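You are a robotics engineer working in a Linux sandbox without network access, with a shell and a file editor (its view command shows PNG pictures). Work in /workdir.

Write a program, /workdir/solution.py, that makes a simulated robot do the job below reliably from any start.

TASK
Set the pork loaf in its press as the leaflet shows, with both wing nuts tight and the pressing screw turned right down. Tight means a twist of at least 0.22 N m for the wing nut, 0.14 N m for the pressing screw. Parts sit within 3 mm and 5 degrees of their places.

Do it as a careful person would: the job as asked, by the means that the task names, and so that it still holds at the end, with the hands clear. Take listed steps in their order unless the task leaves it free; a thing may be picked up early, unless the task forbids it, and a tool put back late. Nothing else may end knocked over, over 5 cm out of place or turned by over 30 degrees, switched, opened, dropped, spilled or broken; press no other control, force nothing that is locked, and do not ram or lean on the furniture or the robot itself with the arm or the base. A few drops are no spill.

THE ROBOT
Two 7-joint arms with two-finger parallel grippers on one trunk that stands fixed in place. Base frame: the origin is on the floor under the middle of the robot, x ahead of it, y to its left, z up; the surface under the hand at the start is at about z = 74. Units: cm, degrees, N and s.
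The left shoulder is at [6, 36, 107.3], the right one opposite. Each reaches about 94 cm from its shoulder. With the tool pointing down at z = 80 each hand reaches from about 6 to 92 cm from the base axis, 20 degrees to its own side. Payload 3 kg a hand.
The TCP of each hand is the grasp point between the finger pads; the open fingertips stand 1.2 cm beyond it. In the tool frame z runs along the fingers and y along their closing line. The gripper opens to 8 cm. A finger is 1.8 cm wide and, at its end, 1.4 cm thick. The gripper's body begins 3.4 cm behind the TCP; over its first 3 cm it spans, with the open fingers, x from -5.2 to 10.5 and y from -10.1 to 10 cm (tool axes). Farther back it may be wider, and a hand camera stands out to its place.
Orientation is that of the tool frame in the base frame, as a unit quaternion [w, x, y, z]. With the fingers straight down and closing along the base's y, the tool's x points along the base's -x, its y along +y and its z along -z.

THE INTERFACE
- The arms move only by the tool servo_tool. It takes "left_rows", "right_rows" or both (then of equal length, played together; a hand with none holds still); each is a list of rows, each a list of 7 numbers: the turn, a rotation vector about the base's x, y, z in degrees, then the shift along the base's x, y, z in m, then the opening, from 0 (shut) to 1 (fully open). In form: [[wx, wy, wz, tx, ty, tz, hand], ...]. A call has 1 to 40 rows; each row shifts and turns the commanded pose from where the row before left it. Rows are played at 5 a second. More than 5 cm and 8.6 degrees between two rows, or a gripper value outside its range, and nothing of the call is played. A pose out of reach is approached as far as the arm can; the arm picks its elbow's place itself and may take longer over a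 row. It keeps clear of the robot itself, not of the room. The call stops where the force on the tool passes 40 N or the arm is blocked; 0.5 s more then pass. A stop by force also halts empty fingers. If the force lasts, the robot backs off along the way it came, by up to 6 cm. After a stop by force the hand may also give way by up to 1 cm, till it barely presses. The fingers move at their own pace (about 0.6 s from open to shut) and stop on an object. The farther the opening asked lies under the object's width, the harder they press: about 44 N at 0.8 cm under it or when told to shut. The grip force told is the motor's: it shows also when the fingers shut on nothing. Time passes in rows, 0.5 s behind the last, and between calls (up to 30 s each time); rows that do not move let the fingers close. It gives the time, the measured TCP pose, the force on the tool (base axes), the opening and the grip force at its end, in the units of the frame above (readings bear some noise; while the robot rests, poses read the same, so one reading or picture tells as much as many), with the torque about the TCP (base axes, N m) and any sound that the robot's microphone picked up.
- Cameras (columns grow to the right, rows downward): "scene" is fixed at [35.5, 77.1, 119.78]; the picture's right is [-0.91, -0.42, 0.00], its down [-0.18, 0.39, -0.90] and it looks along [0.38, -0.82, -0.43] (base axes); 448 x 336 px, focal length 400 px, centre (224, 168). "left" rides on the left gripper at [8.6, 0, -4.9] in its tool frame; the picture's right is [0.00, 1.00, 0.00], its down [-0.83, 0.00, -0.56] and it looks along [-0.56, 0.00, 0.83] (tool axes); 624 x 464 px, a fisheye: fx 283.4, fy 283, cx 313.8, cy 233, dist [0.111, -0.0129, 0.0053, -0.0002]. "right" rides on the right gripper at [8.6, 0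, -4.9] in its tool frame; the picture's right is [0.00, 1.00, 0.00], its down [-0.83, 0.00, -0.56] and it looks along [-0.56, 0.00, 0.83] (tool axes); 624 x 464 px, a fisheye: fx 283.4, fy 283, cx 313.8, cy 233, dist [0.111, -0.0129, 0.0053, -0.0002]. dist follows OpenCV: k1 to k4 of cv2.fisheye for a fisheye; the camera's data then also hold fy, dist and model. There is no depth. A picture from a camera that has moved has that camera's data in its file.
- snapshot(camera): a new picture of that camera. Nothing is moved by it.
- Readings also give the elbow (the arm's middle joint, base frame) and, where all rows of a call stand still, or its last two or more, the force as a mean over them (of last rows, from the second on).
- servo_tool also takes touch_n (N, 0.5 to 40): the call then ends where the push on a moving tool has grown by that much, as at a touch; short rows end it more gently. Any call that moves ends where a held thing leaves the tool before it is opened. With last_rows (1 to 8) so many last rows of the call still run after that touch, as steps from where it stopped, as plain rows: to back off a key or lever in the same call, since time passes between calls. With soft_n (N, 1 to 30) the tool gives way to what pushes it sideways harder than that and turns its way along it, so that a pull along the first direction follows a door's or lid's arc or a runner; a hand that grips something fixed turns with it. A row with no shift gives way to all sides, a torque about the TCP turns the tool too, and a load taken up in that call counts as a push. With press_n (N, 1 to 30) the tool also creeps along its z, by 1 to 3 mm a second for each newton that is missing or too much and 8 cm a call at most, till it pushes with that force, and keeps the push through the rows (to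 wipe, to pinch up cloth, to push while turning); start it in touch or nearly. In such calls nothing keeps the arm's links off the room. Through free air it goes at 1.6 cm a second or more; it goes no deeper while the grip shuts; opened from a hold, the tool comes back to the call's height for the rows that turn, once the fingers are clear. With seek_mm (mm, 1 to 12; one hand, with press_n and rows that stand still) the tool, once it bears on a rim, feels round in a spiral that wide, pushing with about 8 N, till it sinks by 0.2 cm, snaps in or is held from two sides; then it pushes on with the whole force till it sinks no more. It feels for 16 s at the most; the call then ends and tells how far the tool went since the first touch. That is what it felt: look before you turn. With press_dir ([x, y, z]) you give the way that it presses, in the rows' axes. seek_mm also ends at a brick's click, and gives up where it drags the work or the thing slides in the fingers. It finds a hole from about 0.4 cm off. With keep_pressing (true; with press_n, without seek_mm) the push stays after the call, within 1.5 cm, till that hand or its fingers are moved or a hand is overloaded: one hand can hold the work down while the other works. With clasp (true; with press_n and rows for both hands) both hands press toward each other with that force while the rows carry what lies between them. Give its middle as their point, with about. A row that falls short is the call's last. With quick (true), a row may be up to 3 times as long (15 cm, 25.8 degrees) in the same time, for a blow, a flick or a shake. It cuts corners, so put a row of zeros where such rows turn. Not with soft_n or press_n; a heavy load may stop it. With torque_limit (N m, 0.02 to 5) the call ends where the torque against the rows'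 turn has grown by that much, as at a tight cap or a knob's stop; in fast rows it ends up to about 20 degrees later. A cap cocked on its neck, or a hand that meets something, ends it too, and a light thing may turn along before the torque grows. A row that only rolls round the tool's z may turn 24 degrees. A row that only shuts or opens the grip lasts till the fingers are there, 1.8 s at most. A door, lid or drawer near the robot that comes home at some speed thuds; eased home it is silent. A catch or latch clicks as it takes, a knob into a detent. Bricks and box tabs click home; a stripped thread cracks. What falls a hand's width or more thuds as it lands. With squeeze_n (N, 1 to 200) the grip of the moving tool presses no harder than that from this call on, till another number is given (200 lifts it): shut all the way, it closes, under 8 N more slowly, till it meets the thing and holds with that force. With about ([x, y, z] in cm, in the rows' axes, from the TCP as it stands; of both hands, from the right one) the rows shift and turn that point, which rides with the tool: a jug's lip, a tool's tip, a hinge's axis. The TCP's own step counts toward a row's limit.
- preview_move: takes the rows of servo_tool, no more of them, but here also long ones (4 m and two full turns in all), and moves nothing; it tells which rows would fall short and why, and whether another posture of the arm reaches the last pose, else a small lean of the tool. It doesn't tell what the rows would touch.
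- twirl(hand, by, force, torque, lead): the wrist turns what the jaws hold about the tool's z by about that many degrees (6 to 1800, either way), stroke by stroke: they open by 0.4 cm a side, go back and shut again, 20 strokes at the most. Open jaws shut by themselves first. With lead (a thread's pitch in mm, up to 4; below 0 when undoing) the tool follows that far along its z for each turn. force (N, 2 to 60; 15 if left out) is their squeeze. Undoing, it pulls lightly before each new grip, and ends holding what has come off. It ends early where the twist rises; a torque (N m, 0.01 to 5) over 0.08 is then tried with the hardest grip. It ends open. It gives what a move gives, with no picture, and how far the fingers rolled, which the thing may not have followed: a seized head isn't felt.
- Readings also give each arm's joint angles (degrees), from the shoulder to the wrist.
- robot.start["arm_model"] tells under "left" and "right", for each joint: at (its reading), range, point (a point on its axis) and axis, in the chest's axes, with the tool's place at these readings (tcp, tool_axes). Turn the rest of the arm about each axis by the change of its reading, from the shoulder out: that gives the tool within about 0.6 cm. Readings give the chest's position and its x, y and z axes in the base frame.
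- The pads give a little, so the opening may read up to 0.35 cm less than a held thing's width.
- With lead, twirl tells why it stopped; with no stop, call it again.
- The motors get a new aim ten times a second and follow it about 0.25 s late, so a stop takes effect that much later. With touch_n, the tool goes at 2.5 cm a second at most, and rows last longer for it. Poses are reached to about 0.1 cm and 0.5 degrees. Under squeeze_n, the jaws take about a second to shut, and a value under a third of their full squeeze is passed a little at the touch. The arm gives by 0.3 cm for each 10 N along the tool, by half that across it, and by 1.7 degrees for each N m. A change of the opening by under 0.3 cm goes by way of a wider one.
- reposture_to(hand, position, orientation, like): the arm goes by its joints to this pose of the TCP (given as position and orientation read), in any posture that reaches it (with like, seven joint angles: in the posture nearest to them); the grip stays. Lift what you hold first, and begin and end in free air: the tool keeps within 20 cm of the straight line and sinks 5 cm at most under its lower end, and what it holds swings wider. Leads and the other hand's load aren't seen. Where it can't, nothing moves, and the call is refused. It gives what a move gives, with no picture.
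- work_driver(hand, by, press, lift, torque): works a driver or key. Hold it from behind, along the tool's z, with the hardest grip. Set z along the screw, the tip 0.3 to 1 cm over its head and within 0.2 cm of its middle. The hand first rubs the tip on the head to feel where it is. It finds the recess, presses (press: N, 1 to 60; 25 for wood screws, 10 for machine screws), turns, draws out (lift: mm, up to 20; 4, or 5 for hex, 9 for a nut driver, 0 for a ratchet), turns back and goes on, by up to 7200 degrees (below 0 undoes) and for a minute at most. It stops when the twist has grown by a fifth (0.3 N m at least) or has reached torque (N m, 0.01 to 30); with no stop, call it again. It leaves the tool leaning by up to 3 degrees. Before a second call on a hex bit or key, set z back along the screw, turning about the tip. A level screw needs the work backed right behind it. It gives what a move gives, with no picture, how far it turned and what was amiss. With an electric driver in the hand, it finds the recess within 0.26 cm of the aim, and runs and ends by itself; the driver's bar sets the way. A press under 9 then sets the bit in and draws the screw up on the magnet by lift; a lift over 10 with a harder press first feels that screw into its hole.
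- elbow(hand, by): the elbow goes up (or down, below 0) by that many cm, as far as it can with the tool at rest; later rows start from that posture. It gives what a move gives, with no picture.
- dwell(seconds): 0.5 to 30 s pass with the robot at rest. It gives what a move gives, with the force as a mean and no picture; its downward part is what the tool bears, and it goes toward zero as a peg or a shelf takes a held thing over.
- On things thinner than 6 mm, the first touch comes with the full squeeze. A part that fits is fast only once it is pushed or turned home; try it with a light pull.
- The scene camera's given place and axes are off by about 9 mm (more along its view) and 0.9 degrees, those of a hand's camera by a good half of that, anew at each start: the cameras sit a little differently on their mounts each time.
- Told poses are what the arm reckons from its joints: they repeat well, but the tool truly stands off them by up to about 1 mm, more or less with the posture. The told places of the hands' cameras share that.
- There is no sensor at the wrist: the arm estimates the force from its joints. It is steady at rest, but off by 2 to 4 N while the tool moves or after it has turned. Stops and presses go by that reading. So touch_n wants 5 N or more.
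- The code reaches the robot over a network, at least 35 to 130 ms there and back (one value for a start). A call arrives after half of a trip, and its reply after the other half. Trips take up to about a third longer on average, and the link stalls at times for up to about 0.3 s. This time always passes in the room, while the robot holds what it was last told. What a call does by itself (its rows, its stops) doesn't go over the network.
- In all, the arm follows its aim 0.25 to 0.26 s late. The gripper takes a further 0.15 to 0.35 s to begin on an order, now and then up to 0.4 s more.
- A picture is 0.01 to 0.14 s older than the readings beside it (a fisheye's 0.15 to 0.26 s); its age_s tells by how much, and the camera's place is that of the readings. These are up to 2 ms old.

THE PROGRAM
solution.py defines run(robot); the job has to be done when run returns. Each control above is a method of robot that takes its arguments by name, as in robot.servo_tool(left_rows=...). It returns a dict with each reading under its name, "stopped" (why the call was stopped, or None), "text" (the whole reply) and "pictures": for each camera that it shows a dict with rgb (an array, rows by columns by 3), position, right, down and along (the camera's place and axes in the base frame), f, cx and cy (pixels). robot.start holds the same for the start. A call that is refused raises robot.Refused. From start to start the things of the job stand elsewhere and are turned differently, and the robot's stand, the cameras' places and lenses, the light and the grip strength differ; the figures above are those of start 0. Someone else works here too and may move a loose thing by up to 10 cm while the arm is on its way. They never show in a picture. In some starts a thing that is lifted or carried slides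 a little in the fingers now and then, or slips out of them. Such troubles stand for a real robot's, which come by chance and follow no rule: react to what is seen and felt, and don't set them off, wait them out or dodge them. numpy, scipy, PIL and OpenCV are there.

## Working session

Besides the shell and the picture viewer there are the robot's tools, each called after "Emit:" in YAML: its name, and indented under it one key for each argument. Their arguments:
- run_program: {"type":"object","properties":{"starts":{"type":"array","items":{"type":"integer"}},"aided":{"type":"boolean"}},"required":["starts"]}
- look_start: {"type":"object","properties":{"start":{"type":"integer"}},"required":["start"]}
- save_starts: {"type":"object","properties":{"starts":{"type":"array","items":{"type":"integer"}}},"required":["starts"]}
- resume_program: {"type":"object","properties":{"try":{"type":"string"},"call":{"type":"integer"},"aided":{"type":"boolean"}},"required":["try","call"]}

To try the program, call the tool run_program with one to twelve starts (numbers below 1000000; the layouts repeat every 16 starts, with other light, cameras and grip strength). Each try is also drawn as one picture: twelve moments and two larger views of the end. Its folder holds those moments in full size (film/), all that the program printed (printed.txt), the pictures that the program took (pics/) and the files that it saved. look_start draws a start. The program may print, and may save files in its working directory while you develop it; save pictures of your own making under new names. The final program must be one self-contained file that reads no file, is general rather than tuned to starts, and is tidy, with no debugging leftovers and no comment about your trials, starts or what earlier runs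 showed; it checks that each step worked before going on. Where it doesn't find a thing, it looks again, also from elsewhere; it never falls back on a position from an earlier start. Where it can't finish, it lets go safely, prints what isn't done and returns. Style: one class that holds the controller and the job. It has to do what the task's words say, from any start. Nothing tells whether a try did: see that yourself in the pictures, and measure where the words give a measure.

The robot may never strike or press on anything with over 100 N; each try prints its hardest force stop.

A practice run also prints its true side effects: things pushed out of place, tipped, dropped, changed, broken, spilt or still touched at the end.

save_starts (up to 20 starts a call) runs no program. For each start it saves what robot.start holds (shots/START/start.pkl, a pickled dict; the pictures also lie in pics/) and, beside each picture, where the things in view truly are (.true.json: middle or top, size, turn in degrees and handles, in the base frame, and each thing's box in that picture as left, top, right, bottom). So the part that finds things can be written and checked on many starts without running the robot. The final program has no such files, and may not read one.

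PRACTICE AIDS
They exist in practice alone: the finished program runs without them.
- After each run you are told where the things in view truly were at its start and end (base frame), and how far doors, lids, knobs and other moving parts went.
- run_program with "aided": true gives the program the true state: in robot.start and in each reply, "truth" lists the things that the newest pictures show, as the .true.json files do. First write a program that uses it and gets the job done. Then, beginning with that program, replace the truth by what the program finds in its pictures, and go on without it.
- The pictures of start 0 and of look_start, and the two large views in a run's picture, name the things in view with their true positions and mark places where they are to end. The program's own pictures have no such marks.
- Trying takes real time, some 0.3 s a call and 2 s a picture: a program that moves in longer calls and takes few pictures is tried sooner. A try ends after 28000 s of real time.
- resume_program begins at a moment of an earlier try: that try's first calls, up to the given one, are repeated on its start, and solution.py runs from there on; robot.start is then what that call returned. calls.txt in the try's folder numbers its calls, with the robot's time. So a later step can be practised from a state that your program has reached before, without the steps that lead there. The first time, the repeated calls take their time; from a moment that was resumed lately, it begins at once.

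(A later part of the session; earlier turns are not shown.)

```bash
cd /workdir && cat src/00_head.py src/10_shapes.py src/15_parts.py src/20_vision.py
```

```text
"""Sets a wrapped pork loaf in its screw press, with two arms and their hand cameras.

Lengths are in cm, angles in degrees, forces in N. Poses are 4 x 4 matrices in the base frame.
"""
import functools
import itertools
from types import SimpleNamespace as Record

import cv2
import numpy as np
from scipy import ndimage
from scipy.linalg import block_diag
from scipy.optimize import least_squares
from scipy.spatial import ConvexHull
from scipy.spatial.transform import Rotation, Slerp

TRUST = 0.3                     # weight of one edge point against what is expected of a pose

PLATE, RING_TOP, ROD_TOP = 1.0, 1.6, 16.0       # heights on the press foot
RODS = (-7.0, 7.0)
SHANK = 2.3                     # length of the pressing screw below its collar
BOARD = 0.8                     # thickness of the boards
HANDS = ("left", "right")
AREA = np.array([[44.0, 116.0], [-72.0, 76.0]])     # x and y of the region that is searched
COLOURS = ("table", "bamboo", "steel", "edge", "dark", "red", "green", "brass")
SIDE = dict(left=1, right=-1)
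SHOULDER = np.array([6, 36, 107.3])
REACH = 71.1                    # farthest that the wrist is taken from the shoulder
DOWN = np.diag([-1.0, 1, -1])
FINGERTIP = 1.17                # how far the fingers stand beyond the tool's point
MARGINS = (0.2, 0.4, 0.8, 1.4, 2.4)
STOPOVER_PRICE = 9.0
DRAG_PRICE = 6.0


# ---------------------------------------------------------------- poses

def pose(position=(0, 0, 0), rotation=None):
    matrix = np.eye(4)
    matrix[:3, 3] = position
    if rotation is not None:
        matrix[:3, :3] = rotation
    return matrix


def spin(vector):
    """Rotation matrix of a rotation vector in degrees."""
    return Rotation.from_rotvec(np.array(vector, float), degrees=True).as_matrix()


def about_x(angle):
    return spin([angle, 0, 0])


def about_y(angle):
    return spin([0, angle, 0])


def about_z(angle):
    return spin([0, 0, angle])


def turn_of(rotation):
    """Rotation vector of a rotation matrix, in degrees."""
    return Rotation.from_matrix(rotation).as_rotvec(degrees=True)


def unit(vectors):
    vectors = np.asarray(vectors, float)
    return vectors / (np.linalg.norm(vectors, axis=-1, keepdims=True) + 1e-12)


def carried(frame, points):
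    return np.asarray(points) @ frame[:3, :3].T + frame[:3, 3]


def inverse(frame):
    return pose(-frame[:3, :3].T @ frame[:3, 3], frame[:3, :3].T)


def shifted(frames, by):
    frames = np.array(frames)
    frames[..., :3, 3] += by
    return frames


def raised(frames, by):
    return shifted(frames, np.multiply.outer(by, [0, 0, 1]))


def angle_between(a, b):
    return float(np.degrees(np.arccos(np.clip(unit(a) @ unit(b), -1, 1))))


def swing(a, b):
    """The least rotation that takes direction a to direction b."""
    axis = np.cross(a, b)
    if np.linalg.norm(axis) < 1e-9:
        axis = np.cross(a, [0.6, 0.8, 0.1])
    return spin(unit(axis) * angle_between(a, b))


def heading(vector):
    return np.degrees(np.arctan2(vector[..., 1], vector[..., 0]))


def wrapped(angle):
    return (angle + 180) % 360 - 180


def ramp(value, low, high):
    return np.clip((value - low) / (high - low), 0, 1)


# ---------------------------------------------------------------- shapes

def box(x, y, z):
    """Corners of a box; a single number is a half width."""
    spans = [(-s, s) if np.isscalar(s) else s for s in (x, y, z)]
    return np.array(list(itertools.product(*spans)), float)


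def circle(radius, z, x=0.0, y=0.0, count=32):
    angles = (np.arange(count) + 0.5) * 2 * np.pi / count
    return np.column_stack([x + radius * np.cos(angles), y + radius * np.sin(angles),
                            np.full(count, z)])


def turned(profile, x=0.0, y=0.0, count=32):
    """Corners of a body of revolution with a profile of (radius, height) pairs."""
    return np.vstack([circle(radius, z, x, y, count) for radius, z in profile])


def rounded(x, y, z, radius):
    ball = unit([d for d in itertools.product((-1, 0, 1), repeat=3) if any(d)])
    core = box(x - radius, y - radius, (z[0] + radius, z[1] - radius))
    return (core[:, None] + radius * ball).reshape(-1, 3)


def hull_edges(corners):
    """Face planes of a convex solid, and its edges as (start, end, normal, normal)."""
    hull = ConvexHull(corners)
    edges = []
    for face, neighbours in enumerate(hull.neighbors):
        for corner, other in enumerate(neighbours):
            normals = hull.equations[[face, other], :3]
            if face < other and normals[0] @ normals[1] < 0.9999:
                ends = corners[np.delete(hull.simplices[face], corner)]
                edges.append(np.vstack([ends, normals]))
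    return np.unique(hull.equations.round(6), axis=0), edges


def shape(solids, holes=(), spacing=0.25):
    """A union of convex solids with points along its edges, for fitting to pictures.

    holes are the rims of round holes: (radius, x, y, z, +1 or -1 for the side they face).
    """
    planes, edges = [], []
    for corners in solids:
        faces, lines = hull_edges(corners)
        planes.append(faces)
        edges += lines
    for radius, x, y, z, side in holes:
        rim = circle(radius, z, x, y, max(16, int(radius * 16)))
        edges += [np.array([a, b, [0, 0, side], [0, 0, side]])
                  for a, b in zip(rim, np.roll(rim, 1, 0))]
    samples, lengths = [], []
    for a, b, first, second in edges:
        length = np.linalg.norm(b - a)
        count = max(1, round(length / spacing))
        for step in (np.arange(count) + 0.5) / count:
            samples.append([a + step * (b - a), (b - a) / length, first, second])
            lengths.append(length / count)
    points, tangents, first, second = np.array(samples).transpose(1, 0, 2)
    agreement = (first * second).sum(1)
    corners = np.vstack(solids)
    middle = (corners.min(0) + corners.max(0)) / 2
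    return Record(solids=solids, planes=planes, points=points, tangents=tangents, first=first, second=second,
                  sharp=(agreement < 0.5) | (agreement > 0.9999), lengths=np.array(lengths),
                  corners=corners, middle=middle,
                  radius=np.linalg.norm(corners - middle, axis=1).max())


def hidden(body, points, eye):
    """Which points the body hides from the eye, all in the body's frame."""
    covered = np.zeros(len(points), bool)
    sights = eye - points
    for planes in body.planes:
        height = points @ planes[:, :3].T + planes[:, 3] + 0.02
        slope = sights @ planes[:, :3].T
        crossing = -height / np.where(np.abs(slope) < 1e-9, 1e-9, slope)
        enter = np.where(slope < 0, crossing, 0).max(1)
        leave = np.where(slope >= 0, crossing, 1).min(1)
        covered |= enter < leave
    return covered


def gap_to(body, points):
    """About how far the points are outside the body, in its frame."""
    return np.min([(points @ planes[:, :3].T + planes[:, 3]).max(-1) for planes in body.planes], 0)


@functools.cache
def hand_shape(width):
    """What the gripper hides from its own camera, in the tool frame."""
    solids = [box(2.6, 10.2, (-10, -3.2))]
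    for side in (-1, 1):
        inner = width / 2 - 0.2
        finger = [box(1.05, (inner, inner + 1.8), (-0.9, 1.15)),
                  np.vstack([box(1.1, (inner + 0.5, inner + 1.8), (-0.9, -0.8)),
                             box(1.3, (inner + 0.5, inner + 3.2), (-3.4, -2.2))])]
        solids += [corners * [1, side, 1] for corners in finger]
    return shape(solids, spacing=2.0)


# ---------------------------------------------------------------- the things

def cylinder(radius, low, high, x=0.0, y=0.0, edge=0.0, count=32):
    profile = [(radius - edge, low), (radius - 0.3 * edge, low + 0.3 * edge), (radius, low + edge)]
    profile += [(r, low + high - z) for r, z in profile]
    return turned(sorted(set(profile)), x, y, count)


def foot_shape():
    rod = [(0.38, PLATE), (0.38, ROD_TOP - 0.1), (0.28, ROD_TOP)]
    return shape([box(9.5, 5, (0, PLATE)), cylinder(3.4, PLATE, RING_TOP)]
                 + [turned(rod, x) for x in RODS], [(3.0, 0, 0, RING_TOP, 1)])


def nut_shape():
    rim = [(0.5, 0.4), (0.9, 0.4), (1.45, 0.6), (2.1, 1.6), (2, 2.3), (1.35, 2.3), (0.7, 1.1)]
    wing = np.array([(x, y, z) for x, z in rim for y in (-0.22, 0.22)])
    return shape([cylinder(0.9, 0, 1.2), wing, wing * [-1, 1, 1]],
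                 [(0.39, 0, 0, 1.2, 1), (0.39, 0, 0, 0, -1)], 0.12)


def bar_shape():
    holes = [(radius, x, 0, z, side) for radius, x in ((0.44, RODS[0]), (0.44, RODS[1]), (0.55, 0))
             for z, side in ((0, -1), (1.2, 1))]
    return shape([box(8.8, 1.4, (0, 1.2))], holes)


def pipe_shape(outer, inner, height):
    return shape([cylinder(outer, 0, height, count=48 if outer > 2 else 32)],
                 [(inner, 0, 0, height, 1), (inner, 0, 0, 0, -1)])


def rack_shape():
    """The block, pegs and rails that one of the boards carries."""
    rails = [box((x - 0.5, x + 0.5), (3, 9), (BOARD, BOARD + 0.8)) for x in (-4, 4)]
    pegs = [cylinder(0.3, BOARD, BOARD + 1, x, -6, count=12) for x in (0, 10)]
    return shape([box((-11.6, -8.4), (-7.6, -4.4), (BOARD, BOARD + 2.6))] + rails + pegs,
                 [(0.55, -10, -6, BOARD + 2.6, 1)])


def rests(*choices):
    """Orientations to look for a thing in, from triples of a lean, a range of yaws and its step."""
    return [about_z(yaw) @ about_x(lean) for lean, span, step in choices
            for yaw in range(0, span, step)]


@functools.cache
def kinds():
    """Each kind of thing: its shape, its colour, and how it may lie. Origin: middle of the base."""
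    round_ended = rests((0, 1, 1), (90, 180, 15))
    board = [box(16.5, 12.5, (0, BOARD))] + [box(x, 12.5, (BOARD, BOARD + 0.4))
                                             for x in ((-16.5, -15.9), (15.9, 16.5))]
    tent = np.vstack([box(21, 9.65, (0, 0.01)), box(21, 0.01, (26.5, 26.51))])
    screw = [turned([(0.37, 0), (0.45, 0.08), (0.45, SHANK)]), cylinder(0.9, SHANK, 4.5),
             rounded(2.6, 0.7, (4.5, 6), 0.45)]
    table = {
        "board": (shape(board, spacing=0.5), "bamboo", rests((0, 180, 4))),
        "leaflet": (shape([tent], spacing=0.5), "steel", rests((0, 180, 3))),
        "foot": (foot_shape(), "steel", rests((0, 180, 6))),
        "bar": (bar_shape(), "red", rests((0, 180, 6), (45, 360, 6), (90, 180, 6))),
        "loaf": (shape([cylinder(2.38, 0, 7.8, edge=0.55)]), "green", round_ended),
        "tube": (pipe_shape(0.89, 0.43, 12), "dark", rests((0, 1, 1), (90, 180, 8))),
        "nut": (nut_shape(), "brass", rests((0, 180, 20), (100, 360, 20), (180, 180, 20))),
        "screw": (shape(screw, spacing=0.15), "dark", rests((0, 180, 20), (104, 360, 15))),
        "mould": (pipe_shape(2.88, 2.56, 9), "edge", rests((0, 1, 1), (12, 360, 45), (90, 180, 10))),
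        "plunger": (shape([cylinder(2.5, 0, 0.4, count=48), cylinder(0.87, 0.4, 3)]), "steel",
                    rests((0, 1, 1), (122, 360, 20), (180, 1, 1))),
    }
    table["rack"], table["peg"] = (rack_shape(), None, []), (shape([cylinder(0.4, 0, 3)]), None, [])
    found = {name: Record(name=name, body=body, bulk=body, colour=colour, rests=ways)
             for name, (body, colour, ways) in table.items()}
    stave = box((2.53, 2.86), 0.46, (0, 9))
    found["mould"].bulk = shape([stave @ about_z(yaw) for yaw in range(0, 360, 18)], spacing=9)
    return found


# ---------------------------------------------------------------- pictures

def make_view(picture, hand, tool, width):
    """A fisheye picture with its camera, its colours and its map of colour gradients."""
    axes = Rotation.from_matrix([picture["right"], picture["down"], picture["along"]]).as_matrix()
    rgb = np.asarray(picture["rgb"])
    smooth = cv2.GaussianBlur(rgb.astype(np.float32), (0, 0), 0.7)
    smooth *= 110 / max(20.0, np.median(smooth[60:-120, 100:-100]))
    dx = cv2.Scharr(smooth, -1, 1, 0, scale=1 / 32)
    dy = cv2.Scharr(smooth, -1, 0, 1, scale=1 / 32)
    tensor = np.dstack([(dx * dx).mean(2), (dx * dy).mean(2), (dy * dy).mean(2)])
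    noise = np.sqrt(np.percentile((tensor[..., 0] + tensor[..., 2])[60:-120, 100:-100], 30))
    eye = np.array(picture["position"], float)
    return Record(hand=hand, rgb=rgb, colour=smooth, tensor=tensor, noise=noise, tool=tool,
                  width=width, told_eye=eye, told_axes=axes, eye=eye, axes=axes,
                  focal=np.array([picture["f"], picture["fy"]]),
                  centre=np.array([picture["cx"], picture["cy"]]),
                  bend=np.array([1, *picture["dist"]])[::-1])


def correct_view(view, error):
    """Apply a camera's mounting error: a shift and a turn in the camera's axes."""
    view.eye = view.told_eye + error[:3] @ view.told_axes
    view.axes = spin(error[3:]) @ view.told_axes


def project(view, points):
    """Pixels of points, and whether they fall inside the picture."""
    local = (points - view.eye) @ view.axes.T
    off_axis = np.hypot(local[..., 0], local[..., 1]) + 1e-9
    angle = np.arctan2(off_axis, local[..., 2])
    scale = angle * np.polyval(view.bend, angle * angle) / off_axis
    pixels = local[..., :2] * scale[..., None] * view.focal + view.centre
    rows, columns = view.rgb.shape[:2]
    inside = ((angle < 1.05) & (pixels[..., 0] > 4) & (pixels[..., 0] < columns - 5)
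              & (pixels[..., 1] > 4) & (pixels[..., 1] < rows - 5))
    return pixels, inside


def sight_lines(view, pixels):
    """Unit directions of pixels in the camera's axes."""
    flat = (pixels - view.centre) / view.focal
    radius = np.linalg.norm(flat, axis=-1, keepdims=True) + 1e-9
    angles = np.linspace(0, 1.5, 600)
    angle = np.interp(radius, angles * np.polyval(view.bend, angles ** 2), angles)
    return np.concatenate([flat * np.sin(angle) / radius, np.cos(angle)], -1)


def sample(image, pixels, how=cv2.INTER_LINEAR):
    return cv2.remap(image, pixels.astype(np.float32), None, how, borderMode=cv2.BORDER_REPLICATE)


def outline(body, frame, view, others=(), limit=260):
    """The body's edge points that the view can see: places, pixels and normals in the picture."""
    eye = carried(inverse(frame), view.eye)
    sights = eye - body.points
    first, second = (body.first * sights).sum(1) > 0, (body.second * sights).sum(1) > 0
    chosen = np.flatnonzero((first != second) | (body.sharp & first))
    points = carried(frame, body.points[chosen])
    pixels, seen = project(view, points)
    steps = project(view, points + 0.05 * body.tangents[chosen] @ frame[:3, :3].T)[0] - pixels
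    spans = np.linalg.norm(steps, axis=1) / 0.05 * body.lengths[chosen]
    seen &= ~hidden(body, body.points[chosen], eye)
    for other, place in [(hand_shape(round(view.width, 1)), view.tool), *others]:
        back = inverse(place)
        seen[seen] = ~hidden(other, carried(back, points[seen]), carried(back, view.eye))
    covered = np.cumsum(spans * seen)
    if len(covered) == 0 or covered[-1] < 20:
        return np.zeros((0, 3)), np.zeros((0, 2)), np.zeros((0, 2))
    count = int(min(limit, covered[-1] / 2))
    picks = np.unique(np.searchsorted(covered, (np.arange(count) + 0.5) * covered[-1] / count))
    return points[picks], pixels[picks], unit(steps[picks, ::-1] * [1, -1])


def edge_profiles(view, pixels, normals, offsets):
    """Gradient across each point's edge along its normal, and how much of an edge that is (0-1)."""
    tensor = sample(view.tensor, pixels[:, None] + offsets[:, None] * normals[:, None],
                    cv2.INTER_CUBIC)
    nx, ny = normals[:, :1], normals[:, 1:]
    across = tensor[..., 0] * nx * nx + 2 * tensor[..., 1] * nx * ny + tensor[..., 2] * ny * ny
    along = tensor[..., 0] + tensor[..., 2] - across
    clean = np.maximum(across - 3 * np.maximum(along, 0), 0)
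    return np.sqrt(np.maximum(across, 0)), clean / (clean + (1.5 + 1.5 * view.noise) ** 2)


def edge_peaks(view, pixels, normals, reach, count=6):
    """The strongest edges near each point along its normal: their offsets and weights."""
    offsets = np.arange(-reach, reach + 0.1, 0.5)
    slope, weight = edge_profiles(view, pixels, normals, offsets)
    before, here, after = slope[:, :-2], slope[:, 1:-1], slope[:, 2:]
    weight = weight[:, 1:-1] * ((here > before) & (here >= after))
    bias = 0.25 * (after - before) / np.maximum(2 * here - before - after, 1e-6)
    best = np.argsort(-weight, 1)[:, :count]
    return (np.take_along_axis(offsets[1:-1] + np.clip(bias, -0.3, 0.3), best, 1),
            np.take_along_axis(weight, best, 1))


def nudged(frame, pivot, step):
    """The frame shifted by step[:3] and turned by step[3:] degrees about the pivot."""
    turn = spin(step[3:])
    return pose(pivot + step[:3] + turn @ (frame[:3, 3] - pivot), turn @ frame[:3, :3])


def edge_terms(body, frame, views, others, pivot, reach):
    """For all seen edge points: how a small move shifts them, and the edges found near them."""
    terms = []
    for index, view in enumerate(views):
        points, pixels, normals = outline(body, frame, view, others)
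        if len(points):
            rates = np.column_stack([((project(view, points + 0.01 * axis)[0] - pixels)
                                      * normals).sum(1) / 0.01 for axis in np.eye(3)])
            rates = np.hstack([rates, np.radians(np.cross(points - pivot, rates))])
            terms.append((rates, *edge_peaks(view, pixels, normals, reach),
                          np.full(len(points), index)))
    return [np.concatenate(column) for column in zip(*terms)]


def best_move(rates, offsets, weights, spread, reach):
    """The move within the spread that lays most points on edges, by narrowing random search."""
    random = np.random.default_rng(0)
    keep = random.permutation(len(rates))[:350]
    rates, offsets, weights = rates[keep] @ spread, offsets[keep], weights[keep]
    grid = np.arange(-reach - 2, reach + 2.1, 0.5)
    rows = np.arange(len(rates)) * len(grid)
    moves = random.normal(size=(1500, spread.shape[1]))
    moves[0] = 0
    for blur, jitter in ((2.0, 0.4), (1.5, 0.2), (1.0, 0.1), (0.8, 0.05), (0.8, 0.0)):
        closeness = np.exp(-0.5 * ((grid[:, None] - offsets[:, None]) / blur) ** 2)
        table = (weights[:, None] * closeness).max(2).ravel()
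        cells = np.clip((moves @ rates.T - grid[0]) * 2 + 0.5, 0, len(grid) - 1).astype(int)
        merit = table[cells + rows].mean(1) - 0.004 * (moves ** 2).sum(1)
        elite = moves[np.argsort(-merit)[:30]]
        children = np.repeat(elite, 20, 0)
        moves = np.vstack([elite, children + jitter * random.normal(size=children.shape)])
    return spread @ elite[0]


def fit(body, frame, views, spread, others=(), pivot=None):
    """Fit a body's pose to the edges in the views.

    spread is a 6 x n matrix whose columns are the likely moves (cm and degrees, about the
    pivot). Gives the pose, the share of its edges that is seen, and that share in each view.
    """
    pivot = carried(frame, body.middle) if pivot is None else pivot
    start, move = frame, np.zeros(spread.shape[1])
    terms = edge_terms(body, frame, views, others, pivot, 3)
    if not terms:
        return Record(frame=frame, score=0.0, shares=np.full(len(views), np.nan))
    sway = np.percentile(np.linalg.norm(terms[0] @ spread, axis=1), 80)
    if sway > 1.2:
        reach = int(min(2.5 * sway + 2, 24))
        terms = edge_terms(body, frame, views, others, pivot, reach)
        move = np.linalg.pinv(spread) @ best_move(*terms[:3], spread, reach)
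    for blur in (1.5, 1.0, 0.7):
        frame = nudged(start, pivot, spread @ move)
        terms = edge_terms(body, frame, views, others, pivot + (spread @ move)[:3], 4)
        if not terms:
            return Record(frame=frame, score=0.0, shares=np.full(len(views), np.nan))
        rates, offsets, weights, owners = terms
        rates, step = rates @ spread, np.zeros_like(move)
        for _ in range(6):
            near = weights * np.exp(-0.5 * ((offsets - (rates @ step)[:, None]) / blur) ** 2)
            pull = near / (near.sum(1, keepdims=True) + 0.2) * TRUST / blur ** 2
            step = np.linalg.solve((rates.T * pull.sum(1)) @ rates + np.eye(len(move)),
                                   rates.T @ (pull * offsets).sum(1) - move)
        move = move + step
    support = (weights * np.exp(-0.5 * (offsets - (rates @ step)[:, None]) ** 2)).max(1)
    shares = np.array([support[owners == index].mean() if np.any(owners == index) else np.nan
                       for index in range(len(views))])
    return Record(frame=nudged(start, pivot, spread @ move), score=support.mean(), shares=shares)


def leeway(shift, turn, axes=None):
    """Spread for fit: likely shifts (cm) and turns (degrees) along the given axes."""
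    axes = np.eye(3) if axes is None else axes
    return block_diag(axes * np.maximum(shift, 1e-3), axes * np.maximum(turn, 1e-3))
```

```bash
cd /workdir && cat src/25_calibration.py src/30_search.py dev/debug_tail.py dev/env.py dev/sheet.py
```

```text
# ---------------------------------------------------------------- calibration

def features(view):
    """Sight lines and descriptors of a picture's distinctive spots."""
    grey = cv2.cvtColor(view.rgb, cv2.COLOR_RGB2GRAY)
    grey = np.clip(grey * (110 / max(20, np.median(grey))), 0, 255).astype(np.uint8)
    finder = cv2.SIFT_create(1500, contrastThreshold=0.015, enable_precise_upscale=True)
    spots, descriptors = finder.detectAndCompute(grey, None)
    lines = sight_lines(view, np.array([spot.pt for spot in spots]))
    central = lines[:, 2] > 0.5
    return lines[central], np.sqrt(descriptors / descriptors.sum(1, keepdims=True))[central]


def matches(views):
    """Spots seen in two views: the numbers of both views and the sight line in each."""
    found, pairs = [features(view) for view in views], []
    for i, j in itertools.combinations(range(len(views)), 2):
        base = views[j].eye - views[i].eye
        likeness = found[i][1] @ found[j][1].T
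        partner = likeness.argmax(1)
        second, first = np.partition(likeness, -2, axis=1)[:, -2:].T
        good = (1 - first < 0.7 * (1 - second)) & (likeness.argmax(0)[partner] == range(len(first)))
        lines, others = found[i][0][good], found[j][0][partner[good]]
        a, b = lines @ views[i].axes, others @ views[j].axes
        normal = np.cross(a, b)
        size = (normal * normal).sum(1) + 1e-9
        depths = np.array([(np.cross(base, ray) * normal).sum(1) / size for ray in (b, a)])
        good = (depths.min(0) > 15) & (abs(normal @ base) / np.sqrt(size) < 1.5 + 0.03 * depths[0])
        pairs.append((np.full(good.sum(), i), np.full(good.sum(), j), lines[good], others[good]))
    return [np.concatenate(column) for column in zip(*pairs)]


def mounting_errors(views):
    """How each hand's camera sits off its told place, from sight lines that have to meet."""
    first, second, lines, others = matches(views)
    slack = np.array([0.08] * 3 + [0.1] * 3)

    def misses(values, scale):
        mounts, wobble = values[:12].reshape(2, 6), values[12:].reshape(-1, 6)
        for view, own in zip(views, wobble if len(wobble) else np.zeros((len(views), 6))):
            correct_view(view, mounts[HANDS.index(view.hand)] + own)
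        axes, eyes = np.array([view.axes for view in views]), np.array([view.eye for view in views])
        a = np.einsum("ni,nij->nj", lines, axes[first])
        b = np.einsum("ni,nij->nj", others, axes[second])
        base = eyes[second] - eyes[first]
        across_a, across_b = np.cross(base, a), np.cross(base, b)
        pixels = views[0].focal[0] * (a * across_b).sum(1) / np.sqrt(
            (across_a ** 2).sum(1) + (across_b ** 2).sum(1))
        robust = np.sign(pixels) * scale * np.sqrt(np.log1p((pixels / scale) ** 2))
        return np.concatenate([robust, mounts.ravel(), (wobble / slack).ravel()])

    values = np.zeros(12)
    for scale in (3, 1, 0.5):
        values = least_squares(misses, values, args=(scale,)).x
    values = least_squares(misses, np.r_[values, np.zeros(6 * len(views))], args=(0.5,),
                           max_nfev=8).x
    return dict(zip(HANDS, values[:12].reshape(2, 6)))


# ---------------------------------------------------------------- colours

def tints(view):
    """Logarithms of red over green, blue over green, and brightness."""
    logs = np.log(view.colour + 5)
    return np.dstack([logs[..., 0] - logs[..., 1], logs[..., 2] - logs[..., 1], logs.mean(2)])


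def table_tint(views, height):
    """The commonest pale tint on the table in front of the robot, as one camera sees it."""
    points = np.mgrid[56:88:1.0, -55:56:1.0, height:height + 1].reshape(3, -1).T
    seen = []
    for view in views:
        pixels, inside = project(view, points)
        seen.append(sample(tints(view), pixels[None])[0, inside, :2])
    seen = np.vstack(seen)
    seen = seen[(abs(seen) < 0.35).all(1) & (seen[:, 0] - seen[:, 1] < 0.2)]
    tint = np.median(seen, 0)
    for _ in range(12):
        weights = np.exp(-0.5 * (((seen - tint) / 0.025) ** 2).sum(1))
        tint = weights @ seen / weights.sum()
    return tint


def paint(view, tint):
    """Give the view a map of how well each pixel fits each colour, and whether it is unhidden."""
    red, blue, light = np.moveaxis(cv2.GaussianBlur(tints(view), (0, 0), 0.6) - [*tint, 0], 2, 0)
    table = np.exp(-0.5 * ((red / 0.03) ** 2 + (blue / 0.03) ** 2))
    light = light - (np.median(light[table > 0.7]) if np.mean(table > 0.7) > 0.03 else 4.7)
    warm, slope = red - blue, np.sqrt(view.tensor[..., 0] + view.tensor[..., 2])
    grey = ramp(red + blue, 0.02, 0.08) * ramp(warm, 0.3, 0.15)
    maps = dict(
        table=table,
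        bamboo=ramp(warm, 0.3, 0.45) * ramp(red, 0.1, 0.18) * ramp(red, 0.6, 0.5),
        steel=np.maximum(grey, ramp(light, 0.6, 0.9) * ramp(warm, 0.3, 0.15)),
        dark=grey * ramp(light, 0.4, 0),
        edge=cv2.GaussianBlur(ramp(slope, 3, 10), (0, 0), 1.5),
        red=ramp(red, 0.5, 0.7) * ramp(blue, -0.45, -0.3),
        green=ramp(red, 0.1, 0) * ramp(blue, -0.15, -0.3),
        brass=ramp(red + blue, -0.15, -0.35) * ramp(red, 0.05, 0.15))
    rows, columns = table.shape
    coarse = np.mgrid[2:rows:4, 2:columns:4][::-1].transpose(1, 2, 0)
    lines, back = sight_lines(view, coarse.reshape(-1, 2)) @ view.axes, inverse(view.tool)
    covered = hidden(hand_shape(round(view.width, 1)), carried(back, view.eye + 25 * lines),
                     carried(back, view.eye)).reshape(coarse.shape[:2])
    clear = cv2.resize((~ndimage.binary_dilation(covered)).astype(np.uint8), (columns, rows))
    layers = [maps[colour] for colour in COLOURS] + [np.ones_like(table)]
    view.paint = (255 * np.dstack(layers) * clear[..., None]).astype(np.uint8)


def blotted(view, others):
    """A copy of the view in which these things hide what lies behind them."""
    clear = np.ones(view.paint.shape[:2], np.uint8)
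    for body, frame in others:
        for corners in body.solids:
            shares = np.linspace(0, 1, 5)[:, None, None]
            points = (corners * shares + np.roll(corners, 1, 0) * (1 - shares)).reshape(-1, 3)
            pixels = np.clip(project(view, carried(frame, points))[0], -2000, 2000)
            cv2.fillConvexPoly(clear, cv2.convexHull(pixels.round().astype(np.int32)), 0)
    return Record(**{**vars(view), "paint": view.paint * cv2.erode(clear, None)[..., None]})


def votes(views, points):
    """For each point the share of the views that show each colour there, and how many see it."""
    total = np.zeros((*points.shape[:-1], len(COLOURS) + 1), np.float32)
    for view in views:
        pixels, inside = project(view, points)
        columns, rows = (pixels[inside] + 0.5).astype(int).T
        total[inside] += view.paint[rows, columns]
    return total[..., :-1] / np.maximum(total[..., -1:], 3 * 255), total[..., -1] / 255


# ---------------------------------------------------------------- finding things

def grid(pitch):
    """x and y of the cells of a map of the work area."""
    return np.mgrid[AREA[0, 0]:AREA[0, 1]:pitch, AREA[1, 0]:AREA[1, 1]:pitch].transpose(1, 2, 0)


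def cells_of(points, pitch):
    """Map indices of points."""
    cells = np.round((np.asarray(points)[..., :2] - AREA[:, 0]) / pitch).astype(int)
    cells = np.clip(cells, 0, np.ceil(np.diff(AREA).ravel() / pitch).astype(int) - 1)
    return cells[..., 0], cells[..., 1]


def fill_outline(image, points, pitch, value):
    """Raise the cells under the convex hull of the points to a value."""
    corners = np.round((points[:, 1::-1] - AREA[::-1, 0]) / pitch * 16).astype(np.int32)
    patch = cv2.fillConvexPoly(np.zeros(image.shape, np.uint8), cv2.convexHull(corners), 1, shift=4)
    image[patch > 0] = np.maximum(image[patch > 0], value)


def table_top(views, height):
    """How far each cell of a 0.5 cm map lies inside the table's edge."""
    places = grid(0.5)
    shares = votes(views, np.dstack([places, np.full(places.shape[:2], height)]))[0]
    bare = ndimage.binary_opening(shares[..., COLOURS.index("table")] > 0.55, np.ones((3, 3)))
    labels, count = ndimage.label(bare)
    large = np.bincount(labels.ravel(), minlength=count + 1) > 600
    top = np.zeros(bare.shape, np.uint8)
    fill_outline(top, places[bare & large[labels]], 0.5, 1)
    return 0.5 * (ndimage.distance_transform_edt(top) - ndimage.distance_transform_edt(1 - top))


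def resting(kind, rotation, place):
    """The pose of a thing turned so, with its middle over the place and its lowest point on it."""
    middle = rotation @ kind.body.middle
    lowest = (kind.body.corners @ rotation[2]).min()
    return pose(np.asarray(place) - [middle[0], middle[1], lowest], rotation)


@functools.cache
def probes(name):
    """Points in a thing, and points beside it; of a large thing only those near its base.

    A mirror-like thing has no colour of its own, so its points are put on its edges.
    """
    body, random = kinds()[name].body, np.random.default_rng(0)
    low, high = body.corners.min(0) - 2, body.corners.max(0) + 2
    if body.radius > 12:
        low[2], high[2] = 0, 1
    points = random.uniform(low, high, (20000, 3))
    gaps, count = gap_to(body, points), int(40 + 12 * body.radius)
    own = body.points[body.sharp] if kinds()[name].colour == "edge" else points[gaps < -0.1]
    return random.permutation(own)[:count], points[(gaps > 0.6) & (gaps < 2)][:count]


def proposals(kind, views, ground, allowed, count):
    """The poses in which the thing covers most of its colour and leaves least of it beside it.

    ground and allowed are maps of 0.5 cm pitch. Gives up to count poses for each lean.
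    """
    @functools.cache
    def layer(level):
        shares = votes(views, np.dstack([grid(0.5), ground + 0.5 * level]))[0]
        return np.pad(shares[..., COLOURS.index(kind.colour)], 60)

    (rows, columns), found, chosen = allowed.shape, [], []
    for rotation in kind.rests:
        frame, merit = resting(kind, rotation, (0, 0, 0)), np.zeros((rows, columns), np.float32)
        for points, weight in zip(probes(kind.name), (1, -0.7)):
            cells = np.round(carried(frame, points) * 2).astype(int)
            cells = cells[cells[:, 2] >= 0]
            for x, y, level in cells + [60, 60, 0]:
                level -= level % 2 * (level > 6)
                merit += weight / len(cells) * layer(level)[x:x + rows, y:y + columns]
        merit *= allowed
        peaks = np.argwhere((merit == ndimage.maximum_filter(merit, 5)) & (merit > 0.08))
        found += [(merit[x, y], np.array([x, y]), rotation) for x, y in peaks]
    found.sort(key=lambda item: -item[0])
    for merit, cell, rotation in found[:3000]:
        rivals = [np.linalg.norm(spot - cell) for _, spot, other in chosen
                  if abs(other[2, 2] - rotation[2, 2]) < 0.05]
        if merit > 0.4 * found[0][0] and len(rivals) < count and sum(np.less(rivals, 6)) < 3:
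            chosen.append((merit, cell, rotation))
    return [(merit, resting(kind, rotation, [*grid(0.5)[x, y], ground[x, y]]))
            for merit, (x, y), rotation in chosen]


def nearest_views(views, point, count):
    """The nearest views in which the point is not hidden by the hand."""
    showing = [view for view in views if votes([view], point[None])[1][0] > 0.5]
    return sorted(showing, key=lambda view: np.linalg.norm(view.eye - point))[:count]


def search(kind, views, ground, allowed, others):
    """The best pose of a thing among the allowed cells, as fit gives it, or None."""
    large = kind.body.radius > 12
    lean, best = 0.3 if large else 8, None
    clear = [blotted(view, others) for view in views]
    for merit, frame in proposals(kind, clear, ground, allowed, 3 if large else 8):
        near = nearest_views(views, carried(frame, kind.body.middle * [1, 1, not large]), 7)
        found = fit(kind.body, frame, near, leeway([0.7, 0.7, 0.3], [lean, lean, 8]), others)
        found = fit(kind.body, found.frame, near, leeway([0.2] * 3, [lean / 2] * 2 + [4]), others)
        corners = carried(found.frame, kind.body.corners)
        support = (corners[:, 2] - ground[cells_of(corners, 0.5)]).min()
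        found.merit = found.score + 0.3 * merit
        if -1.2 < support < 1.5 and len(near) > 1 and (best is None or found.merit > best.merit):
            best = found
    return best


# ================================================================ development only
import pickle, time, traceback, base64, zlib
np.set_printoptions(linewidth=200, suppress=True, precision=2)
LOG = dict(views=[], fits=[], states=[])
RESUME = None
STOP_AT = None
#@@OPTIONS@@
_fit = fit


def _name(body):
    return next((n for n, k in kinds().items() if k.body is body), '?')


def fit(body, frame, views, spread, others=(), pivot=None):
    r = _fit(body, frame, views, spread, others, pivot)
    if len(views) == 1 and hasattr(views[0], 'number') and not JOB.surveying:
        LOG['fits'].append(dict(name=_name(body), view=views[0].number, start=frame, frame=r.frame, score=r.score, spread=spread, pivot=pivot,
                                others=[(next(n for n, k in kinds().items() if k.bulk is b), f) for b, f in others]))
        print('      fit#%d v%d %s %.2f d%s r%s' % (len(LOG['fits']) - 1, views[0].number, _name(body), r.score, r.frame[:3, 3] - frame[:3, 3], turn_of(r.frame[:3, :3] @ frame[:3, :3].T).round(1)))
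    return r


class Counting:
    def __init__(self, robot):
        self.robot, self.calls, self.start, self.Refused = robot, 0, robot.start, robot.Refused

    def __getattr__(self, name):
        def call(**k):
            self.calls += 1
            return getattr(self.robot, name)(**k)
        return call


class Debug(PressSetter):
    surveying = False

    def say(self, *a):
        print('[%d t%.0f]' % (self.robot.calls, self.state['t']), *a, flush=True)

    def brief(self):
        h = self.hand
        return '%s p%s F%s Tz%.2f w%.2f' % (h[0], np.array(self.state[h + '_position']), np.array(self.state[h + '_wrist_force']).round(1), self.state[h + '_wrist_torque'][2], self.state[h + '_gripper_width']) if h else ''

    def play(self, steps, rest=0, **options):
        r = super().play(steps, rest, **options)
        sound = {k: v for k, v in self.state.items() if 'sound' in k or 'heard' in k or 'microphone' in k}
        if r or options or sound:
            self.say('   play', options, self.brief(), (r or '')[:110], sound or '')
        return r

    def look(self, hand=None):
        v = super().look(hand)
        v.number = len(LOG['views'])
        LOG['views'].append(dict(jpg=cv2.imencode('.png', v.rgb)[1], **{k: getattr(v, k) for k in ('hand', 'tool', 'width', 'told_eye', 'told_axes', 'focal', 'centre', 'bend')}))
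        return v

    def survey(self):
        self.surveying, t = True, time.process_time()
        try:
            super().survey()
        finally:
            self.surveying = False
        self.say('survey %.0fs table %.2f' % (time.process_time() - t, self.table), ' '.join('%s%s%s' % (x.name[:3], carried(x.frame, kinds()[x.name].body.middle).round(1), 'T%.0f' % angle_between(x.frame[:3, 2], [0, 0, 1]) if x.frame[2, 2] < .9999 else '') for x in self.things + self.fixtures if x.frame is not None and not getattr(x, 'placed', 0)))

    def pick(self, thing, carry):
        self.say(' pick', thing.name, carry.hand, 'cost %.1f lean %.0f' % (carry.cost, lean_of(carry.tool)), 'grip', carry.grip.tool[:3, 3], carry.grip.width, 'skew', carry.grip.skew, 'final', carry.place.final)
        super().pick(thing, carry)
        self.say(' picked', self.brief())

    def aim(self, host, seat, depth):
        r = super().aim(host, seat, depth)
        self.say('   aim', r[0], 'hold', self.held.pose[:3, 3], 'part', (self.tool() @ self.held.pose)[:3, 3] - r[0], 'lean %.1f' % angle_between((self.tool() @ self.held.pose)[:3, 2], [0, 0, 1]))
        return r

    def persist(self, action, *a):
        label = action.__name__ + (' %s' % (a[0] if isinstance(a[0], str) else a[0].name) if a else '')
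        self.stage += 1
        if RESUME and self.stage < self.resumed:
            return self.results[self.stage]
        if STOP_AT == self.stage:
            raise SystemExit
        keep = {k: v for k, v in vars(self).items() if k not in ('robot', 'state', 'resumed')}
        LOG['states'].append((self.stage, self.robot.calls, label, base64.b85encode(zlib.compress(pickle.dumps(keep))).decode()))
        self.say('== stage', self.stage, label)
        self.results[self.stage] = r = super().persist(action, *a)
        return r


def run(robot):
    global JOB
    JOB = job = Debug(Counting(robot))
    job.stage, job.results = 0, {}
    if RESUME:
        vars(job).update(pickle.loads(zlib.decompress(base64.b85decode(RESUME[1]))))
        job.resumed, job.stage, job.robot.calls = job.stage, 0, RESUME[0]
    t = time.process_time()
    try:
        (EXPERIMENT if 'EXPERIMENT' in globals() else Debug.run)(job)
    except BaseException:
        print(traceback.format_exc()[-1200:])
    job.say('end, cpu %.0f' % (time.process_time() - t))
    LOG.update(mounts=job.mounts, tints=job.tints, things=job.things, table=job.table)
    pickle.dump(LOG, open('log.pkl', 'wb'))
import sys,glob,pickle,json,time; sys.path.insert(0,'/workdir/dev')
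from sheet import *
np.set_printoptions(linewidth=200,suppress=True,precision=2)
for f in sorted(glob.glob('/workdir/src/[0-4]*.py')): exec(compile(open(f).read(),f,'exec'))
CAL=pickle.load(open('/workdir/dev/cal.pkl','rb'))
RC=np.array([[0,1,0],[-.8272,0,-.5619],[-.5619,0,.8272]])
def views_of(path,s):
    out=[]
    for sh in pickle.load(open(glob.glob(path)[0]+'/shots.pkl','rb')):
        h=sh['cam']; p=sh['pic']
        R=Rotation.from_matrix(np.array([p['right'],p['down'],p['along']]).T@RC).as_matrix()
        v=make_view(p,h,pose(p['position']-R@[8.6,0,-4.9],R),sh['read'][h+'_gripper_width']); v.tag=sh['tag']
        correct_view(v,CAL[s][:6] if h=='left' else CAL[s][6:12]); out.append(v)
    return out
def survey_of(s): return views_of(f'/workdir/runs/00[45]_start{s}',s)
def truth_of(s):
    out=[];seen=set()
    for c in ['scene','left','right']:
        for t in json.load(open(f'/workdir/shots/{s}/pics/000_{c}.true.json'))['things']:
            k=(t['name'],tuple(t['centre']))
            if k not in seen: seen.add(k); out.append(t)
    return out
def overlay(body,frame,v,size=300,others=(),margin=1.25):
    P,px,n=outline(body,frame,v,others,limit=400)
    if len(px)==0: return np.zeros((size,size,3),np.uint8)
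    c=(px.min(0)+px.max(0))/2; r=(px.max(0)-px.min(0)).max()/2*margin+4; k=size/2/r
    im=cv2.warpAffine(v.rgb,np.array([[k,0,size/2-k*c[0]],[0,k,size/2-k*c[1]]]),(size,size),flags=cv2.INTER_CUBIC)
    for q in (px-c)*k+size/2: cv2.circle(im,(int(q[0]*16),int(q[1]*16)),12,(0,255,255),-1,cv2.LINE_AA,4)
    return im
def ortho(v,frame,w,h,k=100,cx=0,cy=0,grid=True):
    X,Y=np.meshgrid(cx+np.arange(-w/2,w/2,1/k),cy-np.arange(-h/2,h/2,1/k))
    im=sample(v.rgb,project(v,carried(frame,np.stack([X,Y,0*X],-1)))[0],cv2.INTER_CUBIC)
    if grid:
        m=((abs(X-np.round(X/grid)*grid)<.5/k+1e-6)|(abs(Y-np.round(Y/grid)*grid)<.5/k+1e-6)); im[m]=im[m]//2+np.array([0,127,127],np.uint8)
    return im
import pickle,cv2,numpy as np,sys
def sheet(ims,out,cols=2):
    h=max(i.shape[0] for i in ims); w=max(i.shape[1] for i in ims)
    ims=[cv2.copyMakeBorder(i,0,h-i.shape[0],0,w-i.shape[1],0) for i in ims]
    while len(ims)%cols: ims.append(np.zeros_like(ims[0]))
    cv2.imwrite(out,np.vstack([np.hstack(ims[i:i+cols]) for i in range(0,len(ims),cols)])[...,::-1])
def up(im,k): return cv2.resize(im,None,fx=k,fy=k,interpolation=cv2.INTER_CUBIC)
```

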